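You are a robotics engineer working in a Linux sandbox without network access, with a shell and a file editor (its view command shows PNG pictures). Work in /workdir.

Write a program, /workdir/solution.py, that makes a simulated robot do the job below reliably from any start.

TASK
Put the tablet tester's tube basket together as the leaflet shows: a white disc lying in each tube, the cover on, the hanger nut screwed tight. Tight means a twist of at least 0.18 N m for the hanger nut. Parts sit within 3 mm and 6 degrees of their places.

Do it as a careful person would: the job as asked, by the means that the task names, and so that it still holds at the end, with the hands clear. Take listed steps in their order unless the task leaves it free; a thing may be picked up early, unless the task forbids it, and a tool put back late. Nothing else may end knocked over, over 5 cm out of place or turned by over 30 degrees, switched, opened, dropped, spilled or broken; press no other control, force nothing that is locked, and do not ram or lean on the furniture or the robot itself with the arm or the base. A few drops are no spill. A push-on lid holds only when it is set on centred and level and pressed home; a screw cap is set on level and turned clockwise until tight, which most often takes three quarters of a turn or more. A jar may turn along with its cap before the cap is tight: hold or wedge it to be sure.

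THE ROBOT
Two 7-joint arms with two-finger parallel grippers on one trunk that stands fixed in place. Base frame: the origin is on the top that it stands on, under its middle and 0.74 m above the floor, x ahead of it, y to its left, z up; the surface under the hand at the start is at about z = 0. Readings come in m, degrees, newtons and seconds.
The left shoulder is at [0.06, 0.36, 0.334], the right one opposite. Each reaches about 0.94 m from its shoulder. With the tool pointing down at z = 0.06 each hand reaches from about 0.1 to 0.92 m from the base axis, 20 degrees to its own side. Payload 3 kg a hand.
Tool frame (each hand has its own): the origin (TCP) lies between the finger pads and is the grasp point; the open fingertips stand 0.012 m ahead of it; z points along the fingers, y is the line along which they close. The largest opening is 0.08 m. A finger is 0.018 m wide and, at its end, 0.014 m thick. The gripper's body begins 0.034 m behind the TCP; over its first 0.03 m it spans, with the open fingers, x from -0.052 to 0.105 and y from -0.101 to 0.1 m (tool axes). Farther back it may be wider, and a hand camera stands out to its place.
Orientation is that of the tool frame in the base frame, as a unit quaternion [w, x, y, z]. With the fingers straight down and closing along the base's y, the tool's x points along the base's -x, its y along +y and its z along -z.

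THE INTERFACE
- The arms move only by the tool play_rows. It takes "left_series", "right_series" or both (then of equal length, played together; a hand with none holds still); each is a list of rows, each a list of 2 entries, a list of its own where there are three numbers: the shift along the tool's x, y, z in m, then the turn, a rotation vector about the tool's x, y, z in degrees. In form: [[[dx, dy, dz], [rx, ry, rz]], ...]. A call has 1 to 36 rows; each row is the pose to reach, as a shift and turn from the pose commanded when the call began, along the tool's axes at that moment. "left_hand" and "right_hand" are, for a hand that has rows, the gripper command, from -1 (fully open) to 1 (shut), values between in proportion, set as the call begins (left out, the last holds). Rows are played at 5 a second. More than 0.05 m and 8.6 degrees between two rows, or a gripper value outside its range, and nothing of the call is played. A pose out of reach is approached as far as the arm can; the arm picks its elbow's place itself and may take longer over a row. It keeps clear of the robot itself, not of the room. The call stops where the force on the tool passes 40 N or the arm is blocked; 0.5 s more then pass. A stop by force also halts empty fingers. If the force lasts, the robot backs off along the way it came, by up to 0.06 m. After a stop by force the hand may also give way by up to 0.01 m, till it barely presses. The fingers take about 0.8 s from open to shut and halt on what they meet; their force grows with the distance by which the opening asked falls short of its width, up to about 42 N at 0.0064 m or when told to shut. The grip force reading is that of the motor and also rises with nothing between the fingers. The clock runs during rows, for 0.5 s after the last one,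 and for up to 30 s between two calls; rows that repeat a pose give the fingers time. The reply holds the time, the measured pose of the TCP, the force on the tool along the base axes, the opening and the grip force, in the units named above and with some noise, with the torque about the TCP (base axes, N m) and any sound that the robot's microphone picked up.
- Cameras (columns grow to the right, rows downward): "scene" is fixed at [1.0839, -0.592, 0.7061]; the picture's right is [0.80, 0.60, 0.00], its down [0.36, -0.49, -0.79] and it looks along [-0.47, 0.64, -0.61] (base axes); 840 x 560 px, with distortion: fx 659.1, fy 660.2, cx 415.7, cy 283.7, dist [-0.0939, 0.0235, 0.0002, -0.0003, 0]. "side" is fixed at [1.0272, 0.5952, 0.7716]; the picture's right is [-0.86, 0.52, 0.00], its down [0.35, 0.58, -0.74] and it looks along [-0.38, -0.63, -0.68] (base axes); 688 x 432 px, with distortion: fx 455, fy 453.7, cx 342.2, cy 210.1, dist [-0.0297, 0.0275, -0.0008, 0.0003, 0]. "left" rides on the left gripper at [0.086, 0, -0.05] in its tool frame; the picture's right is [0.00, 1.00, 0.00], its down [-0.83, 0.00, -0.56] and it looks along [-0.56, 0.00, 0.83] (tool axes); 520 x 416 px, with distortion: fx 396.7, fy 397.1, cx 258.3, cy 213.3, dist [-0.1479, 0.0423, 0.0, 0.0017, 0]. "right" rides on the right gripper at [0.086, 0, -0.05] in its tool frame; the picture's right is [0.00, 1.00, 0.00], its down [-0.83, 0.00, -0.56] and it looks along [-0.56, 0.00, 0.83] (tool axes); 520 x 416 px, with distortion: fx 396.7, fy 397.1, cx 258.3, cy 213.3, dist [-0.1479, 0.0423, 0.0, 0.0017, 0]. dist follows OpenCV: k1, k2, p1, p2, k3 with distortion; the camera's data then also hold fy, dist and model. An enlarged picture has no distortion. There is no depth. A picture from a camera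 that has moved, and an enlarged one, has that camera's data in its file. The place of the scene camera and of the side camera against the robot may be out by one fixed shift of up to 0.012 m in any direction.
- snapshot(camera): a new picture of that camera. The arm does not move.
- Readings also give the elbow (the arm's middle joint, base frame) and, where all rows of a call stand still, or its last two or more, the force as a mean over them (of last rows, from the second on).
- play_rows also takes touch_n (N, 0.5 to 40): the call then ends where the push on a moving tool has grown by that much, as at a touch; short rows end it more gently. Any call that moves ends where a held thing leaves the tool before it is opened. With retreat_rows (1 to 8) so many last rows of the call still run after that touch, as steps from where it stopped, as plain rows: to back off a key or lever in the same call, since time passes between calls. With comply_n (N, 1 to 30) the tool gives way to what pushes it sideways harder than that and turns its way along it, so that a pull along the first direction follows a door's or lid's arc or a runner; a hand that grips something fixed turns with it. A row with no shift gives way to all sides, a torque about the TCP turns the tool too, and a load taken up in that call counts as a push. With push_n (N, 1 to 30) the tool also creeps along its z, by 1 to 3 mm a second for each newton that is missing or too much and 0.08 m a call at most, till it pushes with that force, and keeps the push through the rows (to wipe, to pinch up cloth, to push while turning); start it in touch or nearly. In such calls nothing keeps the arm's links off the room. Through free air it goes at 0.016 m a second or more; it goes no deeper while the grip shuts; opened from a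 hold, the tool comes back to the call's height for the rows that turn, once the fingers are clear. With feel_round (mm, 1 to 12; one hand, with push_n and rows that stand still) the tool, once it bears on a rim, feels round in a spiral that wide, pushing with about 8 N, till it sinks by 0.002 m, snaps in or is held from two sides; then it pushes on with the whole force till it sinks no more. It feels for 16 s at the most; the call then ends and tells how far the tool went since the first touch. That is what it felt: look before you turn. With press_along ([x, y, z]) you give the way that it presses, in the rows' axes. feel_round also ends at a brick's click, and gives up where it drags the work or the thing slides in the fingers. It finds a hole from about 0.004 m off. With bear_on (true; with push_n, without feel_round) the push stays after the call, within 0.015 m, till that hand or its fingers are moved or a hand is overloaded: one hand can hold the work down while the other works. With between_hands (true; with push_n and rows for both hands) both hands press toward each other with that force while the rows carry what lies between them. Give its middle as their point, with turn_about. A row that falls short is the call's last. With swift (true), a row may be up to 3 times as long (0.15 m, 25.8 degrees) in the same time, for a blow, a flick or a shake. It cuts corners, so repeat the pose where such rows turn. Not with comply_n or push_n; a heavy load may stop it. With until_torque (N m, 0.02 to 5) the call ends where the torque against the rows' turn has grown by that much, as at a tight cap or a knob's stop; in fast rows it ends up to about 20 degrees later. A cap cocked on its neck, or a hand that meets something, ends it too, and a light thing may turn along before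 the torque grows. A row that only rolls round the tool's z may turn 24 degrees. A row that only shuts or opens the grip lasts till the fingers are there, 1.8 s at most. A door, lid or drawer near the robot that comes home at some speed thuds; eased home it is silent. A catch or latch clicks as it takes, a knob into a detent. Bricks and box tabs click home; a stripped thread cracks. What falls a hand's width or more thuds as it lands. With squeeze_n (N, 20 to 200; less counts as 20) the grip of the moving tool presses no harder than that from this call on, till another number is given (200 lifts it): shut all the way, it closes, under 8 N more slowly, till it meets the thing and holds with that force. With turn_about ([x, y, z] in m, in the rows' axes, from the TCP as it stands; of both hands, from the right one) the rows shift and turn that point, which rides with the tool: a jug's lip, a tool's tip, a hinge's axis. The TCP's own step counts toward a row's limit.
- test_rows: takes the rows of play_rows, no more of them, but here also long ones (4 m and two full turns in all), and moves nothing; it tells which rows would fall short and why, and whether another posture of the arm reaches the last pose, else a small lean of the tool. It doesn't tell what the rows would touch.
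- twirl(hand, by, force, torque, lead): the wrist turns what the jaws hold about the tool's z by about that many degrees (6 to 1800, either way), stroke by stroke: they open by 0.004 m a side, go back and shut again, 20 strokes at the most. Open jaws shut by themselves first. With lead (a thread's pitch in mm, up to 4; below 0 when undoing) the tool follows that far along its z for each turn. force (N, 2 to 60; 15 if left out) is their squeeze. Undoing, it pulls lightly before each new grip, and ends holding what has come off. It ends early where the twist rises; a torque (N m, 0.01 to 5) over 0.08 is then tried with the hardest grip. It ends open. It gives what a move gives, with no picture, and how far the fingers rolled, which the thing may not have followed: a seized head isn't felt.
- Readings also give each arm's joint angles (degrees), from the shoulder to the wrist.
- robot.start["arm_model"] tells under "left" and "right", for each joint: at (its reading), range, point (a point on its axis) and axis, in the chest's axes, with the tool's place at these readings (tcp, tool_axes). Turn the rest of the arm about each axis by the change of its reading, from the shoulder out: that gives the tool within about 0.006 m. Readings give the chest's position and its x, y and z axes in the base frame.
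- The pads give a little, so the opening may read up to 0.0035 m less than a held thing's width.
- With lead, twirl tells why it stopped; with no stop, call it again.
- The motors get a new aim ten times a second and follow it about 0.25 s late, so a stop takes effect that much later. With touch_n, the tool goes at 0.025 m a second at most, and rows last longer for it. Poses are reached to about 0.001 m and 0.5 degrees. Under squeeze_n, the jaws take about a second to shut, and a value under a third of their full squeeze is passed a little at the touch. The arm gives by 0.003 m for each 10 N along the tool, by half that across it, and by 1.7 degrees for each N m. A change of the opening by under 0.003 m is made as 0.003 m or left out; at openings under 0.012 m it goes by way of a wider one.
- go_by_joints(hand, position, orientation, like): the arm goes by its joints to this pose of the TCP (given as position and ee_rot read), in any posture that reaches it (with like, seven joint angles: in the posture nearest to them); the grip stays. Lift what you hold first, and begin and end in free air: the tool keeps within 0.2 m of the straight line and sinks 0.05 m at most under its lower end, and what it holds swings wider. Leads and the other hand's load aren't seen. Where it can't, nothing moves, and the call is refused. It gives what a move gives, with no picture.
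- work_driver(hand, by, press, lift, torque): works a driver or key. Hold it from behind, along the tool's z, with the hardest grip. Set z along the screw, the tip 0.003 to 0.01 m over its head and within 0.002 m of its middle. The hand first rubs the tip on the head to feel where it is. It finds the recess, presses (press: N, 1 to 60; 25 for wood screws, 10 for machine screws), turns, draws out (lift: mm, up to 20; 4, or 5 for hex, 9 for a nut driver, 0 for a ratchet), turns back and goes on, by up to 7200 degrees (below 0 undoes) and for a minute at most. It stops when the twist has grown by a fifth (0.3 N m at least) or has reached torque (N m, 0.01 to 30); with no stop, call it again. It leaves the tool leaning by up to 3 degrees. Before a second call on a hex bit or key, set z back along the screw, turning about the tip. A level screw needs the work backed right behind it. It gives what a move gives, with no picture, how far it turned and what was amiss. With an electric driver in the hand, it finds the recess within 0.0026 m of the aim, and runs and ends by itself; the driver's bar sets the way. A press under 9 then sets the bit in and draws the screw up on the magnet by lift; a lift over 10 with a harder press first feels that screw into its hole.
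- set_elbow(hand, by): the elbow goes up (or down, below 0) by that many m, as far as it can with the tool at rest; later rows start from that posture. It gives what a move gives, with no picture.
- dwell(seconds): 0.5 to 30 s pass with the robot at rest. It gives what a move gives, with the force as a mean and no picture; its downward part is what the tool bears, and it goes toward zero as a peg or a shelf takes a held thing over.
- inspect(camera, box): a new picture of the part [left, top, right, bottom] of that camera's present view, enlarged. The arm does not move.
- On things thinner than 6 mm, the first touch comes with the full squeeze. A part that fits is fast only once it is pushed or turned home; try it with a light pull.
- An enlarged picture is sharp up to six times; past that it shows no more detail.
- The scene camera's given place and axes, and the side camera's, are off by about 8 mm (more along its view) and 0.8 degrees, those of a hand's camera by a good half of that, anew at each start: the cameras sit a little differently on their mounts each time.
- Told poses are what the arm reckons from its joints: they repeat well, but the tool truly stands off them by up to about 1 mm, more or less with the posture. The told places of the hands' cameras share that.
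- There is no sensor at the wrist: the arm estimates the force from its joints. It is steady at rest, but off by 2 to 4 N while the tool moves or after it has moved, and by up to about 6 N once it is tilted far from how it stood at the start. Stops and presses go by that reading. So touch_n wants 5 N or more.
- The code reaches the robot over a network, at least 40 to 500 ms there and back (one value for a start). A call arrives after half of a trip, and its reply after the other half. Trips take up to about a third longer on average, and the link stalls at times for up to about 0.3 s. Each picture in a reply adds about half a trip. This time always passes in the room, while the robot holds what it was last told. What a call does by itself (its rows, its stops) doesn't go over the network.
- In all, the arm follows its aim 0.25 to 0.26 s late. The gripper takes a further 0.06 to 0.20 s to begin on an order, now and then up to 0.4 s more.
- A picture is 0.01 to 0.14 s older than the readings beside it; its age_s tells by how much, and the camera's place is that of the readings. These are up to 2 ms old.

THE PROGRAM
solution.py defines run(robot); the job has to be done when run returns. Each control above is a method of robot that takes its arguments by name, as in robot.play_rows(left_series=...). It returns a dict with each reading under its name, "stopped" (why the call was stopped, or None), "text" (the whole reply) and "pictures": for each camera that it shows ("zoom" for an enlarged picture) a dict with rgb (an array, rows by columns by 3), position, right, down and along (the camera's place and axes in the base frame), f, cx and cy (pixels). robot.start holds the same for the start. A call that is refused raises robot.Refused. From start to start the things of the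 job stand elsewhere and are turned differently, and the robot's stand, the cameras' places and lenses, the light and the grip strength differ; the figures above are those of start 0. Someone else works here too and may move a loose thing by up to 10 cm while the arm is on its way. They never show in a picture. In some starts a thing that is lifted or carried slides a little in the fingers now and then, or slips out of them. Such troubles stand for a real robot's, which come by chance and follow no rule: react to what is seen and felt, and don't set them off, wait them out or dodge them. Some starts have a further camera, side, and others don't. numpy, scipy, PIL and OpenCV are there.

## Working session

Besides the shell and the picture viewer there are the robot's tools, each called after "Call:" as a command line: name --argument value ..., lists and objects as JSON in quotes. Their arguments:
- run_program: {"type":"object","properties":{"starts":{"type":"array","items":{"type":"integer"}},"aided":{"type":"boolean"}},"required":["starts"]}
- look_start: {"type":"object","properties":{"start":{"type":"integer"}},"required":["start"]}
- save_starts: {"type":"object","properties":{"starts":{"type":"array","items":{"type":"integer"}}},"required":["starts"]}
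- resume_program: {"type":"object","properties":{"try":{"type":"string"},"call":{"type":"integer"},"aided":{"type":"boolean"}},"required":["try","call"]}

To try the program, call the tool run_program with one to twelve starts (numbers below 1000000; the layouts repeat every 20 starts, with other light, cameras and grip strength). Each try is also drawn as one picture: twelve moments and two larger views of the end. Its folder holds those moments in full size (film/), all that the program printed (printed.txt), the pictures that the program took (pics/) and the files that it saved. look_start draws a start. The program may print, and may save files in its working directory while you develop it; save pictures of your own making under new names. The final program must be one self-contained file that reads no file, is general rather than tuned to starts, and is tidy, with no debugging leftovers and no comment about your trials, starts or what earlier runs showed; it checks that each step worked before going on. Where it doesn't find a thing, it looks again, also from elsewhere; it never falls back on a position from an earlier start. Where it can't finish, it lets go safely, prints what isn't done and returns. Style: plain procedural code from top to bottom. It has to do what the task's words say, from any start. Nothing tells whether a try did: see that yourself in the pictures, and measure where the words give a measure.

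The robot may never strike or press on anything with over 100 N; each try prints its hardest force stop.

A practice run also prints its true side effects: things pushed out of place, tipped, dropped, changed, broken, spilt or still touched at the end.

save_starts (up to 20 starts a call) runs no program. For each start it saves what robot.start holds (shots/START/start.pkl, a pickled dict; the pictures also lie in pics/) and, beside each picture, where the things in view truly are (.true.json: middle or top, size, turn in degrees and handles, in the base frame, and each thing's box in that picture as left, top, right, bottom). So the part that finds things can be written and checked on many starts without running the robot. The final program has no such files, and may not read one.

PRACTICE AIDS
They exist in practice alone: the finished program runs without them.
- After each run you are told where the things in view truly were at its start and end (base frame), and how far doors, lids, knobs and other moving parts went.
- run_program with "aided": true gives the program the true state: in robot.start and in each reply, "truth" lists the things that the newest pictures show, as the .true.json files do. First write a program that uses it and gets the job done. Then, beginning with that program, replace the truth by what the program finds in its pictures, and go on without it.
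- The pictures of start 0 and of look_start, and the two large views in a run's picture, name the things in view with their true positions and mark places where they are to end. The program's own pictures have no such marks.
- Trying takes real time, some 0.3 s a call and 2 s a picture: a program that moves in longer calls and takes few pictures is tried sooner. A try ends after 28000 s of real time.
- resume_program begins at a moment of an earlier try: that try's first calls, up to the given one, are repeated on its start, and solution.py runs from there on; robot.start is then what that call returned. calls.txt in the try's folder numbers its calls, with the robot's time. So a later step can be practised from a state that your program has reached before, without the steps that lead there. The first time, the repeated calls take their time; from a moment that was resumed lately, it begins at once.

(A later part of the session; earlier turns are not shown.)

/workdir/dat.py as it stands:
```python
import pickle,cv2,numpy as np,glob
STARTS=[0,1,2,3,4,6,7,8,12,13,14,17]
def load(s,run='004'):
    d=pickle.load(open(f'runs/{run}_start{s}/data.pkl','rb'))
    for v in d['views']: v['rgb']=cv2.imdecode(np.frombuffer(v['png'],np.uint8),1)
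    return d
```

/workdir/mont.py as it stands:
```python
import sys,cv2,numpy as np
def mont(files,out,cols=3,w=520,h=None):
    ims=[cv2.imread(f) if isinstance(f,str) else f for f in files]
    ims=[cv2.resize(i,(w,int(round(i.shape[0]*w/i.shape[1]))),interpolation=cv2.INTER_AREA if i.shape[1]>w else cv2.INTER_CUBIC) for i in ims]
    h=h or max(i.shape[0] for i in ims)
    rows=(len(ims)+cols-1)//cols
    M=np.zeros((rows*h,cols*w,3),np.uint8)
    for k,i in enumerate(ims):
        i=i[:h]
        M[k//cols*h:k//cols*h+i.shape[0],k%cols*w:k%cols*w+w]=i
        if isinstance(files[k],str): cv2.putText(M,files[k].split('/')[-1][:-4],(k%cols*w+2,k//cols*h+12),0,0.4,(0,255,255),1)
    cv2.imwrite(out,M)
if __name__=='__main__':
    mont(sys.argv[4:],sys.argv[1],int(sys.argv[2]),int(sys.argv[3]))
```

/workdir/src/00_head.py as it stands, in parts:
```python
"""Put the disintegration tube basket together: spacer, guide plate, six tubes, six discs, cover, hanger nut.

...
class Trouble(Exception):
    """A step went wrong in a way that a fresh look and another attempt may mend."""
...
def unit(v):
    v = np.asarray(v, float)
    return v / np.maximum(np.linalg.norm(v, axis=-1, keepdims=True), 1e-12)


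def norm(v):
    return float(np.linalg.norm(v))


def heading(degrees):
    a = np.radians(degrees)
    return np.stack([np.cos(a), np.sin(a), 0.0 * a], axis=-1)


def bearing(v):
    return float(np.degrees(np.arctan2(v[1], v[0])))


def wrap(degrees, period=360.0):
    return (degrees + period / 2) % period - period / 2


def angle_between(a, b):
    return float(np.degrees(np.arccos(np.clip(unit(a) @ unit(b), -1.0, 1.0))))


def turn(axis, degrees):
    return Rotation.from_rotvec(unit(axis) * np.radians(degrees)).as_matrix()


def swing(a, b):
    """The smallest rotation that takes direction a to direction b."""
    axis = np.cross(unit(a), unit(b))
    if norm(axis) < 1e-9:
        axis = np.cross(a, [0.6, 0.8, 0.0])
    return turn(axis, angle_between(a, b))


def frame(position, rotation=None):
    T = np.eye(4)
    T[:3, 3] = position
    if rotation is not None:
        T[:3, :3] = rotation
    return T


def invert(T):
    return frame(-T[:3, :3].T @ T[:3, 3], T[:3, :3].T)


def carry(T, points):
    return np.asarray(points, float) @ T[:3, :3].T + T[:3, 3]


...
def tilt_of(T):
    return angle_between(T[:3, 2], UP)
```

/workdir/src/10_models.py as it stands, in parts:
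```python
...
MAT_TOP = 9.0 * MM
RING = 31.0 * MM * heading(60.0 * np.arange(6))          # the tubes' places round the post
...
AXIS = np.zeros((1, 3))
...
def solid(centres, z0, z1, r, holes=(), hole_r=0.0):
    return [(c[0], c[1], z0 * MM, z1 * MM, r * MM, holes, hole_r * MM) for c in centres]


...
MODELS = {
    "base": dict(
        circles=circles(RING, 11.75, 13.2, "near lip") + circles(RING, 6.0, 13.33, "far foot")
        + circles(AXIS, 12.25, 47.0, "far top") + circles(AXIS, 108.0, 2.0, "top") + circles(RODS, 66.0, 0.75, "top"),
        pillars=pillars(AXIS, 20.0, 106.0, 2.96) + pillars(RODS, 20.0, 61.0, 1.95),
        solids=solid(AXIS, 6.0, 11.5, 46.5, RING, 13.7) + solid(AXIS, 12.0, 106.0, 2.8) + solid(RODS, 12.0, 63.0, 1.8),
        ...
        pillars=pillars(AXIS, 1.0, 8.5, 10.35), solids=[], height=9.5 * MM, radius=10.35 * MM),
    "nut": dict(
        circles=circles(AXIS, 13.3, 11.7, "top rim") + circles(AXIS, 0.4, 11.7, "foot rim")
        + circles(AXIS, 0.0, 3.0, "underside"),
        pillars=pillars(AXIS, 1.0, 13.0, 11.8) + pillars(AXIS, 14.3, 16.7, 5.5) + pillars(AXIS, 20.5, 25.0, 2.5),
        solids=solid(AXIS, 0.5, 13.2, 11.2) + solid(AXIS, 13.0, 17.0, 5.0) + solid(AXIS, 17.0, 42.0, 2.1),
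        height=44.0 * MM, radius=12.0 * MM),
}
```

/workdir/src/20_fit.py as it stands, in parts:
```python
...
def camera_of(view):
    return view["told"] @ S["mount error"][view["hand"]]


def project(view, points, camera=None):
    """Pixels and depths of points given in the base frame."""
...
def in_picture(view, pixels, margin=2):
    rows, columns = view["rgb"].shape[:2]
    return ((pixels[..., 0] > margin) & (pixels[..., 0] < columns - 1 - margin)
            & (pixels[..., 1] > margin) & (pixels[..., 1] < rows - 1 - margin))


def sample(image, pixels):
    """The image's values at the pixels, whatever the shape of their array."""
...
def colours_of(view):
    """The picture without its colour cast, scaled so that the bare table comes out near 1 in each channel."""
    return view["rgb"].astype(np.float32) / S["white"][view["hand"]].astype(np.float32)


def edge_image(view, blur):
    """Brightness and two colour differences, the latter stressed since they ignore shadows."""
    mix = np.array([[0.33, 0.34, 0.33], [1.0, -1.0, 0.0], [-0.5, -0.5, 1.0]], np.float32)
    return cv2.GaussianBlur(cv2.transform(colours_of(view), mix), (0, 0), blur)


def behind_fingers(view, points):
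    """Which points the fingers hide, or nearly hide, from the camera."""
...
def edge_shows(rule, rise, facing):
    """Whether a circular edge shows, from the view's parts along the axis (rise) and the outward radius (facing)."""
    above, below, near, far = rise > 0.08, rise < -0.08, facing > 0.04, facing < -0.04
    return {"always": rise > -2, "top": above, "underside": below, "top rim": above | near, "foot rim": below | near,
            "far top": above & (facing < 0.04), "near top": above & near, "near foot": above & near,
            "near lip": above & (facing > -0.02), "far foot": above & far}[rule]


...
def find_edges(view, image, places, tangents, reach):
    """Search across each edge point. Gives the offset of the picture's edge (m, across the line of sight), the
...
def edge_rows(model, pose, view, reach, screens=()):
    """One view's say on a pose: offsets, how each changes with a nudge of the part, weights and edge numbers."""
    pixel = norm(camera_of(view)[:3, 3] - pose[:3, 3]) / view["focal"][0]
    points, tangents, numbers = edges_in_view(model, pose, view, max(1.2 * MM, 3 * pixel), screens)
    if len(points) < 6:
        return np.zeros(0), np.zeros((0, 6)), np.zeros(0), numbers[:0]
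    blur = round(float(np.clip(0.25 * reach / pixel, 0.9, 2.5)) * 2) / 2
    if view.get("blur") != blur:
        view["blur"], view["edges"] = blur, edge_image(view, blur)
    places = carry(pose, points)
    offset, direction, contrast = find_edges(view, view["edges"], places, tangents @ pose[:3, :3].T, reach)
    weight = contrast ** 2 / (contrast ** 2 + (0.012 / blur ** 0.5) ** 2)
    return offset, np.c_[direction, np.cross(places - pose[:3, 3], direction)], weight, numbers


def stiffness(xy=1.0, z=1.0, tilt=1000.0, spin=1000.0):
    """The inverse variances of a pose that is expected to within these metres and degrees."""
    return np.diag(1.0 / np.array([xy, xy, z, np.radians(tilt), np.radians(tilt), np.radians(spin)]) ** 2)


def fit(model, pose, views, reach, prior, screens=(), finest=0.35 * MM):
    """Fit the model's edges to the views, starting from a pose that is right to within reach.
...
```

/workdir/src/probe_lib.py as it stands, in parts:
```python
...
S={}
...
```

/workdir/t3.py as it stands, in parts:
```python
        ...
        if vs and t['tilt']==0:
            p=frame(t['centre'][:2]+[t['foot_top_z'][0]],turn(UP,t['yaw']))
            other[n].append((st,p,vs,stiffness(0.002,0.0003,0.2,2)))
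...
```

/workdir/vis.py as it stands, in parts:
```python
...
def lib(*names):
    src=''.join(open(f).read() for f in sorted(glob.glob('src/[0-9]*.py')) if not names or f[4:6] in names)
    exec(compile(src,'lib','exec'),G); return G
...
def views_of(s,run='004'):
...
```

View /workdir/v/a.png

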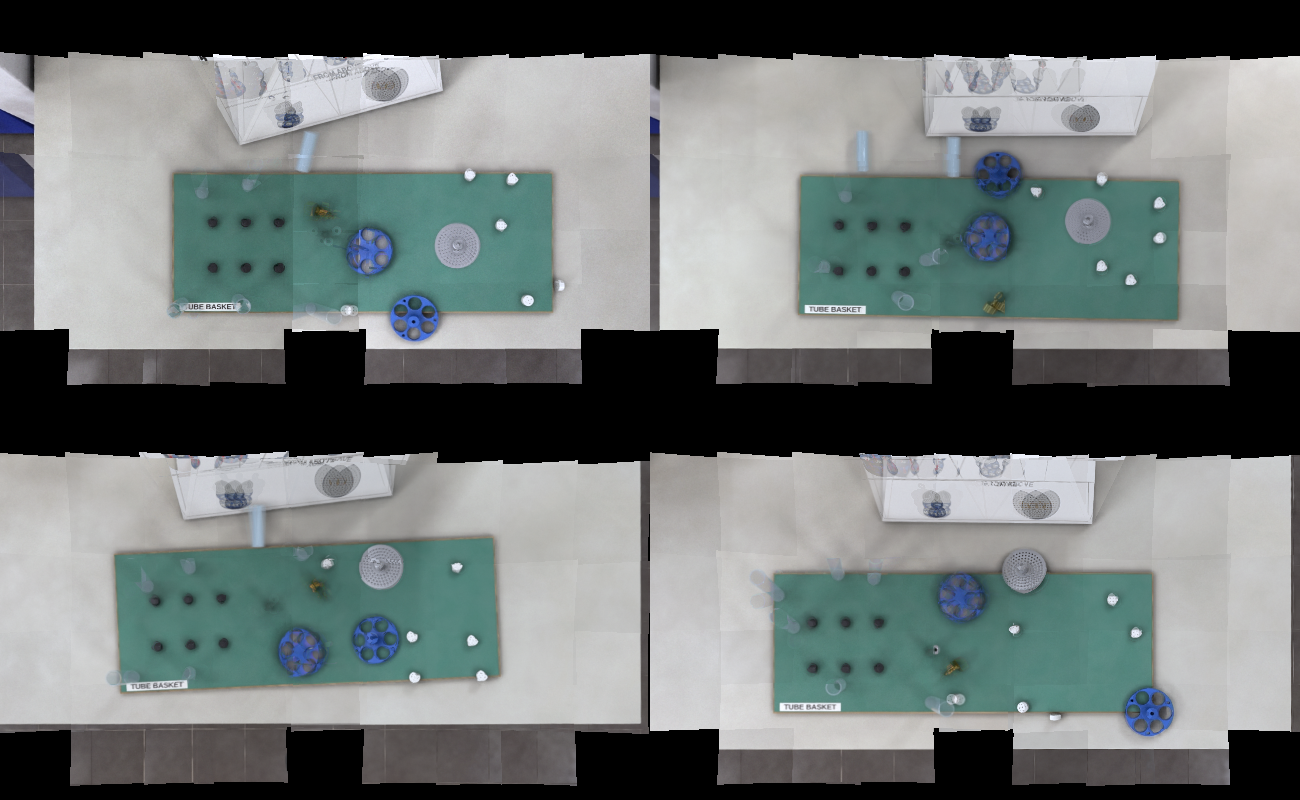

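View /workdir/v/b.png

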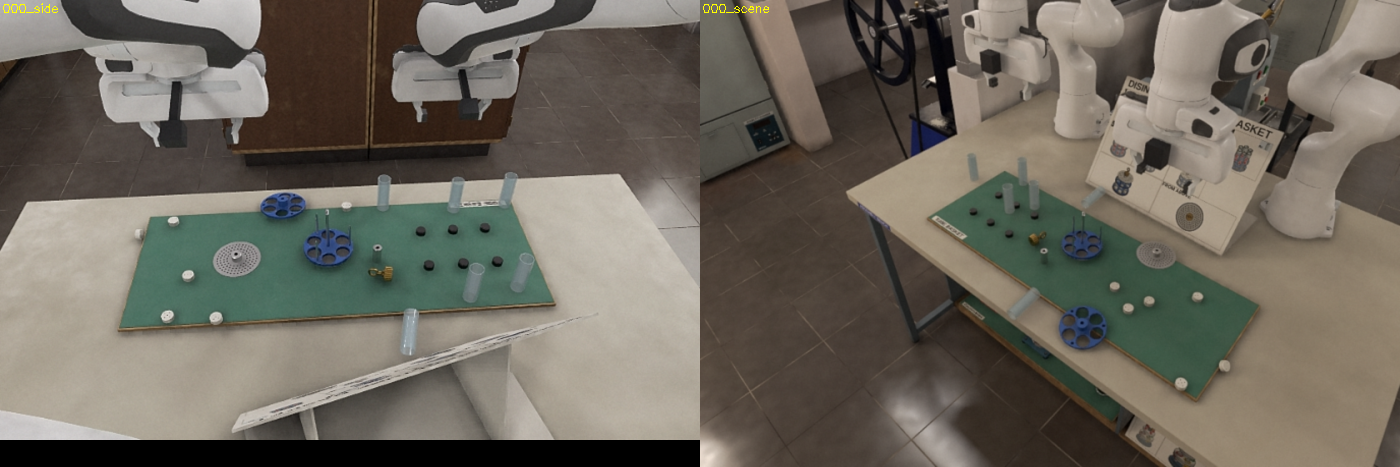

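```bash
cd /workdir
cat > t8.py <<'EOF'
from vis import *
globals().update(lib())
cal=pickle.load(open('cal.pkl','rb'))
from collections import defaultdict
D=defaultdict(list)
for s in STARTS:
    V,T=views_of(s); S.update(cal[s][0]); V=[v for v in V if v['tag']=='survey']
    for v in V:
        c=cv2.GaussianBlur(colours_of(v),(0,0),0.8)+0.01
        def put(k,P):
            px=project(v,np.array(P))[0]; ok=in_picture(v,px,5)&(px[:,1]<310)
            if ok.all():
                a=np.median(sample(c,px),0); D[k].append([a.mean(),np.log(a[0]/a[1]),np.log(a[2]/a[1])])
        ring=heading(np.arange(0,360,30.))
        for t in T:
            n=t['name'][7:]; C=np.array(t['centre']); odd=t['tilt']%180!=0; tab=t['foot_top_z'][0]<0.005
            k=n+(' odd' if odd else '')+(' table' if tab else '')
            if n=='tube':
                if norm(camera_of(v)[:2,3]-C[:2])>0.12 or odd: put(k,C+0.003*ring)
            if n=='disc': put(k,C+[0,0,0.0047]+(0.003 if odd else 0.0085)*ring)
            if n=='spacer': put(k,C+[0,0,0.018]+0.0055*ring); put(k+' hole',C+[0,0,0.018]+0.0005*ring); put(k+' side',C+0.002*ring)
            if n=='cover' and not odd: put(k,C-[0,0,0.0055]+0.042*ring)
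            if n=='guide plate' and not odd: put(k,C-[0,0,0.004]+0.0145*ring)
            if n=='base':
                put('pocket',np.r_[C[:2],0.015]+RING@turn(UP,t['yaw']).T); put('mat',np.r_[C[:2],0.009]+0.07*ring)
                put('table far',np.r_[C[0],0.52,0]+0.02*ring); put('table near',np.r_[0.37,0.3,0]+0.02*ring)
    print(s,{h:S['white'][h].round() .tolist() for h in HANDS})
for k in sorted(D):
    a=np.array(D[k]); print('%-16s %4d'%(k,len(a)),*['| '+' '.join('%5.2f'%x for x in np.percentile(a[:,i],[2,15,50,85,98])) for i in range(3)])
EOF
python3 t8.py
```

```text
0 {'left': [156.0, 147.0, 133.0], 'right': [161.0, 153.0, 140.0]}
1 {'left': [176.0, 154.0, 127.0], 'right': [148.0, 175.0, 174.0]}
2 {'left': [148.0, 141.0, 130.0], 'right': [158.0, 148.0, 138.0]}
3 {'left': [150.0, 147.0, 136.0], 'right': [171.0, 159.0, 143.0]}
4 {'left': [174.0, 158.0, 139.0], 'right': [152.0, 143.0, 131.0]}
6 {'left': [175.0, 169.0, 161.0], 'right': [192.0, 185.0, 175.0]}
7 {'left': [191.0, 164.0, 140.0], 'right': [167.0, 158.0, 142.0]}
8 {'left': [155.0, 147.0, 135.0], 'right': [155.0, 153.0, 140.0]}
12 {'left': [167.0, 163.0, 149.0], 'right': [178.0, 174.0, 161.0]}
13 {'left': [166.0, 159.0, 150.0], 'right': [159.0, 157.0, 150.0]}
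14 {'left': [182.0, 169.0, 154.0], 'right': [171.0, 164.0, 150.0]}
17 {'left': [155.0, 144.0, 123.0], 'right': [144.0, 136.0, 119.0]}
cover              26 |  0.65  0.71  0.82  0.98  1.15 | -0.06 -0.05 -0.03 -0.02 -0.01 |  0.05  0.07  0.09  0.10  0.13
disc              244 |  0.93  1.06  1.16  1.23  1.29 | -0.05 -0.05 -0.04 -0.03 -0.02 |  0.03  0.04  0.05  0.07  0.07
disc odd table     51 |  0.84  0.88  1.06  1.18  1.25 | -0.03 -0.03 -0.02 -0.01  0.00 | -0.00  0.02  0.03  0.05  0.05
disc table          8 |  0.87  0.97  1.07  1.18  1.22 | -0.02 -0.02 -0.02 -0.02 -0.01 |  0.03  0.03  0.04  0.06  0.06
guide plate        22 |  0.44  0.46  0.50  0.54  0.60 | -0.55 -0.50 -0.43 -0.32 -0.27 |  0.53  0.56  0.63  0.67  0.67
mat                22 |  0.44  0.46  0.50  0.54  0.61 | -0.44 -0.44 -0.42 -0.40 -0.40 | -0.08 -0.07 -0.05 -0.04 -0.03
pocket             40 |  0.40  0.43  0.56  0.75  0.83 | -0.06 -0.04 -0.02 -0.01 -0.00 |  0.06  0.07  0.08  0.10  0.11
spacer             33 |  0.59  0.65  0.70  1.16  1.57 | -0.12 -0.08 -0.05 -0.03 -0.02 |  0.02  0.04  0.06  0.10  0.14
spacer hole        38 |  0.10  0.13  0.18  0.44  0.64 | -0.22 -0.19 -0.08 -0.02  0.01 | -0.12 -0.05  0.04  0.07  0.13
spacer side        39 |  0.37  0.42  0.59  0.74  0.88 | -0.42 -0.35 -0.14 -0.06 -0.03 | -0.07 -0.03  0.03  0.06  0.09
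table far          14 |  0.94  0.95  0.99  1.02  1.03 | -0.00 -0.00  0.00  0.01  0.02 | -0.03 -0.01 -0.01  0.00  0.00
table near         36 |  0.69  0.86  0.92  0.98  1.01 | -0.01 -0.00  0.01  0.01  0.02 | -0.04 -0.02 -0.01  0.00  0.00
tube              139 |  0.60  0.65  0.70  0.78  0.87 | -0.20 -0.18 -0.16 -0.14 -0.11 |  0.05  0.07  0.08  0.10  0.11
tube odd table     31 |  0.83  0.88  0.95  1.01  1.09 | -0.14 -0.13 -0.12 -0.10 -0.09 |  0.09  0.10  0.11  0.12  0.13
tube table          4 |  0.72  0.72  0.73  0.79  0.83 | -0.14 -0.14 -0.13 -0.11 -0.10 |  0.08  0.08  0.09  0.09  0.10
```

```bash
cd /workdir && python3 - <<'EOF'
s=open('src/10_models.py').read()
i=s.index('    "nut": dict(')
s=s[:i]+'''    "nut": dict(
        circles=circles(AXIS, 13.6, 11.8, "top outline") + circles(AXIS, 0.4, 11.8, "foot outline"),
        pillars=pillars(AXIS, 1.0, 13.0, 11.7) + pillars(AXIS, 20.5, 26.0, 2.55),
        solids=solid(AXIS, 0.5, 13.2, 11.2) + solid(AXIS, 13.0, 17.0, 5.0) + solid(AXIS, 17.0, 42.0, 2.1),
        height=44.0 * MM, radius=12.0 * MM, brass=True),
}
WANTED = {"spacer": 1, "plate": 1, "tube": 6, "disc": 6, "cover": 1, "nut": 1}
'''
open('src/10_models.py','w').write(s)
s=open('src/20_fit.py').read()
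s=s.replace('''def edge_image(view, blur):
    """Brightness and two colour differences, the latter stressed since they ignore shadows."""
    mix = np.array([[0.33, 0.34, 0.33], [1.0, -1.0, 0.0], [-0.5, -0.5, 1.0]], np.float32)
    return cv2.GaussianBlur(cv2.transform(colours_of(view), mix), (0, 0), blur)
''','''def edge_image(view, blur, brass):
    """Brightness and two colour differences. For brass, whose glints mislead, only how yellow the picture is."""
    if view.get("edge style") != (blur, brass):
        colours = cv2.GaussianBlur(colours_of(view), (0, 0), blur)
        if brass:
            red, green, blue = cv2.split(colours)
            view["edges"] = np.clip(((red + green) / 2 - blue) / (green + blue + 0.1), -0.05, 0.15)[..., None] * np.float32([1, 1, 1])
        else:
            view["edges"] = cv2.transform(colours, np.float32([[0.33, 0.34, 0.33], [1, -1, 0], [-0.5, -0.5, 1]]))
        view["edge style"] = (blur, brass)
    return view["edges"]
''')
s=s.replace('''    if view.get("blur") != blur:
        view["blur"], view["edges"] = blur, edge_image(view, blur)
    places = carry(pose, points)
    offset, direction, contrast = find_edges(view, view["edges"], places,''','''    image, places = edge_image(view, blur, model.get("brass", False)), carry(pose, points)
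    offset, direction, contrast = find_edges(view, image, places,''')
s=s.replace('''    return {"always": rise > -2, "top": above, "underside": below, "top rim": above | near, "foot rim": below | near,
''','''    return {"top": above, "underside": below, "top rim": above | near, "foot rim": below | near,
            "top outline": (rise > 0) != (facing > 0), "foot outline": (rise < 0) != (facing > 0),
''')
open('src/20_fit.py','w').write(s)
EOF
cat > src/35_detect.py <<'EOF'


# ---------------------------------------------------------------- finding things in the survey pictures

CELL = 1.5 * MM
PLAN_CORNER = np.array([0.15, -0.69])
PLAN_SHAPE = (480, 920)  # rows run along x, columns along y


def plan_place(row, column):
    return np.stack([PLAN_CORNER[0] + CELL * row, PLAN_CORNER[1] + CELL * column, 0.0 * row], axis=-1)


def plan_cells(places):
    """Places in the base frame as (column, row) in the plan."""
    return (np.asarray(places)[..., 1::-1] - PLAN_CORNER[::-1]) / CELL


def table_colour(views):
    pixels = np.concatenate([view["rgb"][:300:3, ::3].reshape(-1, 3) for view in views]).astype(float)
    light = pixels.sum(axis=1)
    return np.median(pixels[light > np.percentile(light, 70)], axis=0)


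def colour_layers(view):
    """How much each pixel looks like the mat or like each material, without the lens's distortion."""
    red, green, blue = cv2.split(cv2.GaussianBlur(colours_of(view), (0, 0), 0.8) + 0.01)
    light, reddish, bluish = (red + green + blue) / 3, np.log(red / green), np.log(blue / green)
    layers = dict(
        seen=np.ones_like(light), light=light + 3 * np.clip(bluish, -0.02, 0.05),
        green=(reddish < -0.25) & (bluish < 0.02) & (bluish > -0.2), blue=(bluish > 0.3) & (reddish < 0),
        brass=(bluish < -0.25) & (reddish > -0.3), dark=(light < 0.27) & (np.abs(bluish) < 0.3),
        glass=(bluish > 0.03) & (bluish < 0.25) & (reddish < -0.075) & (reddish > -0.3) & (light > 0.45),
        pale=(bluish > 0.015) & (bluish < 0.25) & (reddish > -0.11) & (light > 0.45))
    for side in (-1, 1):
        corners = [[x, side * (view["opening"] / 2 + y), z] for x in (-0.012, 0.012) for y in (-0.002, 0.025)
                   for z in (-0.03, 0.013)]
        pixels = project(view, carry(view["tool"], corners))[0].astype(np.int32)
        cv2.fillConvexPoly(layers["seen"], cv2.convexHull(pixels), 0)
    lens = np.array([[view["focal"][0], 0, view["centre"][0]], [0, view["focal"][1], view["centre"][1]], [0, 0, 1]])
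    view["lens"] = cv2.getOptimalNewCameraMatrix(lens, view["dist"], light.shape[::-1], 1)[0]
    maps = cv2.initUndistortRectifyMap(lens, view["dist"], None, view["lens"], light.shape[::-1], cv2.CV_32FC1)
    view["layers"] = {name: cv2.remap((layer * layers["seen"]).astype(np.float32), *maps, cv2.INTER_LINEAR)
                      for name, layer in layers.items()}


def plan_of(views, name, *heights):
    """One colour layer of all views, laid onto level planes at these heights and averaged."""
    total, count = np.zeros(PLAN_SHAPE, np.float32), np.zeros(PLAN_SHAPE, np.float32)
    for view in views:
        for z in heights:
            cell_to_base = np.array([[0, CELL, PLAN_CORNER[0]], [CELL, 0, PLAN_CORNER[1]], [0, 0, z], [0, 0, 1]])
            warp = view["lens"] @ (invert(camera_of(view)) @ cell_to_base)[:3]
            for sums, layer in ((total, name), (count, "seen")):
                sums += cv2.warpPerspective(view["layers"][layer], warp, PLAN_SHAPE[::-1],
                                            flags=cv2.INTER_LINEAR | cv2.WARP_INVERSE_MAP)
    return total / np.maximum(count, 0.5 * len(heights))


def ring_mean(plan, inner, outer):
    """The plan's mean over a ring round each cell; the radii are in mm."""
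    steps = np.arange(-int(outer * MM / CELL), int(outer * MM / CELL) + 1) * CELL / MM
    radius = np.hypot(*np.meshgrid(steps, steps))
    kernel = ((radius >= inner) & (radius <= outer)).astype(np.float32)
    return cv2.filter2D(plan, -1, kernel / kernel.sum())


def peaks(score, least, apart, most):
    """The places of the best scores."""
    score, places = cv2.GaussianBlur(score.astype(np.float32), (0, 0), 1.0), []
    while len(places) < most and score.max() > least:
        row, column = np.unravel_index(score.argmax(), score.shape)
        places.append(plan_place(row, column))
        cv2.circle(score, (int(column), int(row)), int(apart / CELL), 0.0, -1)
    return places


def find_mat(views):
    """The mat's pose (at the middle of its top) and half its size, the wooden rim included."""
    green = cv2.morphologyEx((plan_of(views, "green", MAT_TOP) > 0.5).astype(np.uint8), cv2.MORPH_OPEN, np.ones((5, 5)))
    outlines = cv2.findContours(green, cv2.RETR_EXTERNAL, cv2.CHAIN_APPROX_NONE)[0]
    if not outlines:
        raise Trouble("the mat is not in view")
    box = cv2.boxPoints(cv2.minAreaRect(max(outlines, key=cv2.contourArea)))
    corners = plan_place(box[:, 1], box[:, 0])
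    sides = sorted([corners[1] - corners[0], corners[2] - corners[1]], key=norm)
    pose = frame(corners.mean(axis=0) + MAT_TOP * UP, turn(UP, wrap(bearing(sides[1]) - 90, 180)))
    return pose, np.array([norm(sides[0]), norm(sides[1])]) / 2 + 3.0 * MM


def beyond_mat(places):
    """How far outside the mat's edge places lie; below zero on the mat."""
    pose, half = S["mat"]
    return (np.abs(carry(invert(pose), places)[..., :2]) - half).max(axis=-1)


def ground(place):
    return MAT_TOP if beyond_mat(place) < 0 else 0.0


def find_table(views):
    """Which cells of the plan are table top."""
    top = (plan_of(views, "light", 0.0) > 0.62) | (beyond_mat(plan_place(*np.indices(PLAN_SHAPE))) < 5 * MM)
    top = cv2.morphologyEx(top.astype(np.uint8), cv2.MORPH_OPEN, np.ones((25, 25)))
    outline_of_top = max(cv2.findContours(top, cv2.RETR_EXTERNAL, cv2.CHAIN_APPROX_NONE)[0], key=cv2.contourArea)
    return cv2.fillConvexPoly(np.zeros(PLAN_SHAPE, np.uint8), cv2.convexHull(outline_of_top), 1)


def find_leaflet(views):
    """The pose of the leaflet's board: at the middle of its lower edge, with x towards the mat."""
    light = plan_of(views, "light", 3 * MM)
    line = np.clip(cv2.GaussianBlur(light, (0, 0), 4.0) - cv2.GaussianBlur(light, (0, 0), 0.8), -0.08, 0.08)
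    paper = plan_of(views, "pale", 10 * MM)
    xs, ys = np.arange(0.18, 0.48, CELL), np.arange(-0.4, 0.4, 4 * MM)
    length, best = int(LEAFLET[0] / (4 * MM)), (-1.0, None)
    for yaw in np.arange(-30.0, 30.1, 0.5):
        places = np.stack(np.broadcast_arrays(xs[:, None] - 0.33, ys[None, :], 0.0), axis=-1) @ turn(UP, yaw).T
        places[..., 0] += 0.33
        cells, back = plan_cells(places), plan_cells(places - 15 * MM * heading(yaw))
        front = plan_cells(places + 12 * MM * heading(yaw))
        merit = (5 * sample(line, cells) + sample(paper, back) - sample(paper, front)) * (beyond_mat(places) > 0.02)
        merit = ndimage.uniform_filter1d(merit - 0.25, length, axis=1, mode="constant")
        if merit.max() > best[0]:
            best = (merit.max(), frame(places[np.unravel_index(merit.argmax(), merit.shape)], turn(UP, yaw)))
    return best[1]


def views_on(views, place, most=4):
    """The views that show a place best."""
    good = [view for view in views if in_picture(view, project(view, place)[0], 15)
            and not behind_fingers(view, place[None])[0]]
    return sorted(good, key=lambda view: angle_between(camera_of(view)[:3, 2], place - camera_of(view)[:3, 3]))[:most]


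def middle_of(kind, pose):
    return carry(pose, [0.0, 0.0, 7 * MM if kind == "nut" else MODELS[kind]["height"] / 2])


def resting(kind, place, axis=UP, height=None):
    """The pose of a part whose middle is over the place, standing or lying on what is there."""
    back = middle_of(kind, np.eye(4))[2]
    if height is None:
        height = ground(place) + (back if axis[2] > 0.5 else MODELS[kind]["radius"])
    return frame(np.r_[place[:2], height] - back * axis, swing(UP, axis))


def resting_poses(kind, place):
    """The ways in which a part may rest at a place: standing, lying or leaning on the mat's edge."""
    poses = [resting(kind, place)]
    if kind not in ("plate", "cover"):
        poses += [resting(kind, place, heading(yaw)) for yaw in range(0, 360 if kind == "nut" else 180, 30)]
    if kind in ("disc", "plate", "cover") and abs(beyond_mat(place)) < MODELS[kind]["radius"]:
        outward = unit([beyond_mat(place + MM * axis) - beyond_mat(place - MM * axis) for axis in np.eye(3)])
        lean, height = {"disc": (42.0, 10 * MM), "plate": (10.0, 18 * MM), "cover": (11.0, 15 * MM)}[kind]
        poses.append(resting(kind, place, turn(np.cross(UP, outward), lean) @ UP, height))
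    return poses


def spins_of(pose, views):
    """The pose of the base or the plate, turned so that its six holes match the picture, in both ways that can be."""
    spins = np.arange(0.0, 60.0, 2.0)
    spots = (RING[:, None] + 9 * MM * heading(45.0 * np.arange(8))).reshape(-1, 3) + 7 * MM * UP
    blue = np.zeros(len(spins))
    for view in views:
        colours = colours_of(view)
        pixels = project(view, carry(pose, [spots @ turn(UP, spin).T for spin in spins]))[0]
        blue += sample(colours[..., 2] - colours[..., 1], pixels).mean(axis=1)
    return [pose @ frame([0, 0, 0], turn(UP, spins[blue.argmin()] + more)) for more in (0.0, 60.0)]


def best_fit(model, poses, views, reach, prior, finest=0.9 * MM):
    return max((fit(model, pose, views, reach, prior, finest=finest) for pose in poses), key=lambda found: found[1])


def nut_poses(views, place):
    """How the nut may rest, from its brass outline: the body is the thickest part and the ring the farthest."""
    column, row = np.round(plan_cells(place)).astype(int)
    near = np.hypot(*(np.indices(PLAN_SHAPE) - np.array([row, column])[:, None, None])) < 48 * MM / CELL
    brass = near & (plan_of(views, "brass", ground(place) + 12 * MM) > 0.4) & (np.abs(beyond_mat(
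        plan_place(*np.indices(PLAN_SHAPE)))) > 4 * MM)
    spots = plan_place(*np.nonzero(brass)) - place
    far = spots[np.linalg.norm(spots, axis=1) > 17 * MM]
    return [resting("nut", place)] + ([resting("nut", place, unit(far.mean(axis=0)))] if len(far) else [])


def guesses(views, kind, free):
    """For each likely place of a kind of part, the poses that it may have there."""
    if kind in ("base", "plate"):
        blue = plan_of(views, "blue", 17 * MM)
        score = ring_mean(blue, 0, 46) - ring_mean(blue, 50, 58)
        for place in peaks(score * free, 0.15, 0.07, 3):
            poses = resting_poses(kind, place) if kind == "plate" else [resting(kind, place)]
            yield [spun for pose in poses for spun in spins_of(pose, views_on(views, place))]
    elif kind == "cover":
        pale = plan_of(views, "pale", 10 * MM)
        for place in peaks((ring_mean(pale, 0, 44) - ring_mean(pale, 47, 54)) * free, 0.25, 0.06, 3):
            yield resting_poses(kind, place)
    elif kind == "nut":
        for place in peaks(ring_mean(plan_of(views, "brass", 19 * MM), 0, 10) * free, 0.4, 0.05, 2):
            yield nut_poses(views, place)
    elif kind == "tube":
        glass = plan_of(views, "glass", 0.025, 0.04, 0.055, 0.07)
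        for place in peaks(ring_mean(glass, 0, 12) * free, 0.3, 0.022, 14):
            yield [resting(kind, place)]
        glass = plan_of(views, "glass", 0.016)
        for place in peaks(ring_mean(glass, 0, 38) * (ring_mean(glass, 0, 10) > 0.55) * free, 0.2, 0.04, 8):
            circle = heading(np.arange(0.0, 180.0, 5.0))
            lengthwise = place + circle[:, None] * np.linspace(-0.036, 0.036, 19)[:, None]
            match = sample(ring_mean(glass, 0, 9), plan_cells(lengthwise)).mean(axis=1)
            yield [resting(kind, place, circle[match.argmax()])]
    elif kind == "spacer":
        top = MAT_TOP + 36 * MM
        light = plan_of(views, "light", top)
        score = (ring_mean(light, 4, 7.5) - ring_mean(light, 0, 3)) * ring_mean(plan_of(views, "pale", top), 4, 7.5)
        for place in peaks(score * free, 0.04, 0.02, 4):
            yield [resting(kind, place)]
        for place in peaks(ring_mean(plan_of(views, "pale", 15 * MM), 0, 9) * free, 0.3, 0.03, 10):
            yield resting_poses(kind, place)
    else:
        light = np.where(beyond_mat(plan_place(*np.indices(PLAN_SHAPE))) < 0, plan_of(views, "light", 17 * MM),
                         plan_of(views, "light", 11 * MM))
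        bumps = cv2.morphologyEx(light, cv2.MORPH_TOPHAT, np.ones((19, 19)))
        for place in peaks((ring_mean(bumps, 0, 8) - ring_mean(bumps, 14, 20)) * free, 0.05, 0.02, 12):
            yield resting_poses(kind, place)


def footprint(kind, pose, margin):
    """The cells of the plan that a part covers."""
    model = MODELS[kind]
    ends = plan_cells(carry(pose, [[0, 0, 0], [0, 0, model["height"]]])).round().astype(int)
    return cv2.line(np.zeros(PLAN_SHAPE, np.uint8), *map(tuple, ends), 1, int(2 * (model["radius"] + margin) / CELL))


def find_parts(views, kind, count, free):
    """The parts of a kind that the pictures bear out best. Their cells are taken off the free ones."""
    found = []
    for poses in guesses(views, kind, free):
        near = views_on(views, middle_of(kind, poses[0]))
        if near:
            pose, support = best_fit(MODELS[kind], poses, near, 4 * MM, stiffness(6 * MM, 1.5 * MM, 3.0, 10.0))
            found.append(dict(kind=kind, pose=pose, support=support))
    S.setdefault("dev found", {})[kind] = found  # dev
    parts = []
    for part in sorted(found, key=lambda part: -part["support"]):
        column, row = plan_cells(middle_of(kind, part["pose"])).round().astype(int)
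        if len(parts) < count and part["support"] > 0.3 and free[row, column]:
            parts.append(part)
            free &= footprint(kind, part["pose"], 3 * MM) == 0
    return parts


def find_furniture(views):
    """The mat, its pegs, the table and the leaflet."""
    S["mat"] = find_mat(views)
    S["table"], S["leaflet"] = find_table(views), find_leaflet(views)
    dark = plan_of(views, "dark", 17 * MM)
    on_mat = beyond_mat(plan_place(*np.indices(PLAN_SHAPE))) < -0.01
    S["pegs"] = peaks(ring_mean(dark, 0, 8) * on_mat, 0.3, 0.03, 8)


def open_table():
    """The cells of the plan where a part may lie."""
    behind = carry(invert(S["leaflet"]), plan_place(*np.indices(PLAN_SHAPE)))
    leaflet = (behind[..., 0] < 5 * MM) & (np.abs(behind[..., 1]) < LEAFLET[0] / 2 + 0.01 - 0.4 * behind[..., 0])
    return (S["table"] > 0) & ~leaflet
EOF
sed -i 's/^RING = /LEAFLET = (0.42, 0.297, 25.0)                            # its width, its height and how far it leans back\nRING = /' src/10_models.py
cat > t9.py <<'EOF'
from vis import *
import time,sys
globals().update(lib())
cal=pickle.load(open('cal.pkl','rb'))
NAME={'plate':'basket guide plate'}
ims=[]
def show(V,parts):
    im=cv2.cvtColor(np.clip(plan_of(V,'light',0.012)*170,0,255).astype(np.uint8),cv2.COLOR_GRAY2BGR)
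    im[~open_table(),0]=0
    P=lambda p:tuple(plan_cells(p).round().astype(int))
    for p in parts:
        c=cv2.findContours(footprint(p['kind'],p['pose'],0),0,1)[0]; cv2.drawContours(im,c,-1,(0,0,255),2)
    for p in S['pegs']: cv2.circle(im,P(p),7,(0,255,0),2)
    m,h=S['mat']; cv2.polylines(im,[np.array([P(carry(m,[a*h[0],b*h[1],0])) for a,b in ((1,1),(1,-1),(-1,-1),(-1,1))])],True,(255,0,0),1)
    cv2.line(im,P(carry(S['leaflet'],[0,.21,0])),P(carry(S['leaflet'],[0,-.21,0])),(255,0,255),2)
    return im
def compare(kind,parts,T):
    tr=[t for t in T if t['name']==NAME.get(kind,'basket '+kind)]; o=[]
    for p in sorted(S['dev found'][kind],key=lambda p:-p['support']):
        m=middle_of(kind,p['pose']); used=any(p is q for q in parts)
        if tr:
            t=min(tr,key=lambda t:norm(m-t['centre'])); e=norm(m-t['centre'])*1000; dt=abs(min(tilt_of(p['pose']),180-tilt_of(p['pose']))-min(t['tilt'],180-t['tilt']))
            dy=wrap(bearing(p['pose'][:3,0])-t['yaw'],120) if kind in('base','plate') else 0
        else: e=dt=dy=0
        if used: o.append('%.2f'%p['support']+('' if e<3 and dt<8 and abs(dy)<4 else '(!e%.0f t%.0f y%.0f)'%(e,dt,dy))+(' tilt %.0f dir %.0f'%(tilt_of(p['pose']),bearing(p['pose'][:3,2])) if kind=='nut' else ''))
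        elif e>=6 and not any(x.startswith('x') for x in o): o.append('x%.2f'%p['support'])
    return kind+' '+' '.join(o)+(' MISSING' if len(parts)<len(tr) else '')
if __name__=='__main__':
  for s in STARTS:
    V,T=views_of(s); S.update(cal[s][0]); V=[v for i,v in enumerate(v for v in V if v['tag']=='survey') if i not in (4,10)]
    t0=time.time()
    for v in V: colour_layers(v)
    find_furniture(V); free=open_table(); allp=[]; out=[]
    for kind,n in (('base',1),('plate',1),('cover',1),('nut',1),('tube',6),('spacer',1),('disc',6)):
        parts=find_parts(V,kind,n,free); allp+=parts; out.append(compare(kind,parts,T))
    print(s,'%.0fs'%(time.time()-t0),(S['mat'][1]*2000).round(),len(S['pegs']),' | '.join(out))
    ims.append(show(V,allp))
  mont(ims,'v/a.png',3,520)
EOF
python3 t9.py
```

```text
0 3s [278. 759.] 4 base 0.68 x0.54 | plate 0.88 | cover 0.91 | nut 0.34 tilt 0 dir -54 | tube 0.94 0.92 0.86 0.82 0.48 0.44 x0.27 | spacer 0.77(!e261 t90 y0) x0.73 | disc 0.88 0.82 0.76 0.76 0.74 0.66(!e260 t90 y0) x0.57
1 3s [278. 757.] 8 base 0.68 x0.47 | plate 0.81 x0.08 | cover 0.75 x0.03 | nut 0.37 tilt 90 dir 174 | tube 0.87 0.87 0.84 0.48 0.42 0.41 x0.21 | spacer 0.52 x0.50 | disc 0.88 0.81 0.78 0.74 0.72 0.68(!e429 t90 y0) x0.55
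2 3s [277. 757.] 6 base 0.75 x0.40 | plate 0.82 x0.13 | cover 0.93 x0.17 | nut 0.43 tilt 90 dir 76 | tube 0.87 0.86 0.70 0.51 0.32(!e22 t0 y0) 0.32(!e5 t0 y0) x0.27 | spacer 0.71 x0.45 | disc 0.90 0.85 0.82 0.80 0.76 0.59 x0.57
3 4s [276. 756.] 6 base 0.71 x0.50 | plate 0.68 | cover 0.74 | nut 0.37 tilt 90 dir -48 | tube 0.90 0.89 0.83 0.76 0.60 x0.26 MISSING | spacer 0.87(!e294 t90 y0) x0.77 | disc 0.76 0.70 0.61 0.61 0.57(!e408 t90 y0) 0.55(!e428 t0 y0) x0.50
4 4s [278. 757.] 8 base 0.70 x0.47 | plate 0.80 | cover 0.89 | nut 0.55 tilt 90 dir 148 | tube 0.88 0.85 0.84 0.56 0.54 0.40(!e4 t1 y0) x0.23 | spacer 0.64 x0.39 | disc 0.83 0.82 0.76 0.76 0.73 0.72 x0.62
6 3s [278. 758.] 7 base 0.74 x0.31 | plate 0.75 x0.10 | cover 0.87 x0.13 | nut 0.51 tilt 89 dir -119 | tube 0.90 0.90 0.89 0.76 0.75 0.56 x0.32 | spacer 0.70 x0.39 | disc 0.89 0.85 0.83 0.83 0.75 0.74 x0.60
7 3s [278. 757.] 2 base 0.69 x0.51 | plate 0.87 x0.11 | cover 0.83 x0.05 | nut 0.37 tilt 90 dir -18 | tube 0.70 0.67 0.62 0.55 0.51 0.46(!e3 t0 y0) x0.25 | spacer 0.62 x0.38 | disc 0.84 0.83 0.83 0.76 0.75 0.74 x0.48
8 4s [278. 759.] 6 base 0.58 x0.44 | plate 0.72 | cover 0.88 | nut 0.43 tilt 90 dir -79 | tube 0.89 0.81 0.79 0.77 0.42 x0.28 MISSING | spacer 0.76(!e288 t90 y0) x0.72 | disc 0.84 0.77 0.75 0.75 0.73 0.71 x0.50
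12 3s [276. 756.] 6 base 0.69 x0.53 | plate 0.82 | cover 0.86 | nut 0.38 tilt 0 dir -57 | tube 0.70 0.63 0.62(!e10 t0 y0) 0.62 0.61 0.61 x0.22 | spacer 0.68(!e250 t90 y0) x0.66 | disc 0.82 0.79 0.76 0.75 0.74 0.72 x0.58
13 4s [279. 758.] 6 base 0.52 x0.46 | plate 0.78 | cover 0.68 | nut 0.44 tilt 90 dir 32 | tube 0.73 0.70 0.65 0.65 0.60 0.30(!e8 t12 y0) x0.18 | spacer 0.73(!e257 t90 y0) x0.72 | disc 0.87 0.83 0.77 0.66 0.65 0.58(!e426 t90 y0) x0.58
14 4s [277. 756.] 6 base 0.69 x0.53 | plate 0.89 | cover 0.78 | nut 0.48 tilt 90 dir -57 | tube 0.72 0.71 0.71 0.67 0.59 0.56 x0.22 | spacer 0.72(!e242 t90 y0) x0.71 | disc 0.77 0.77 0.75 0.73 0.71 0.55 x0.51
17 3s [278. 758.] 6 base 0.66 x0.43 | plate 0.59 | cover 0.81 | nut 0.40 tilt 89 dir -52 | tube 0.85 0.84 0.84 0.83 0.35(!e17 t1 y0) 0.34 x0.25 | spacer 0.79(!e337 t90 y0) x0.74 | disc 0.84 0.82 0.80 0.78 0.73 0.48(!e406 t47 y0) x0.43
```

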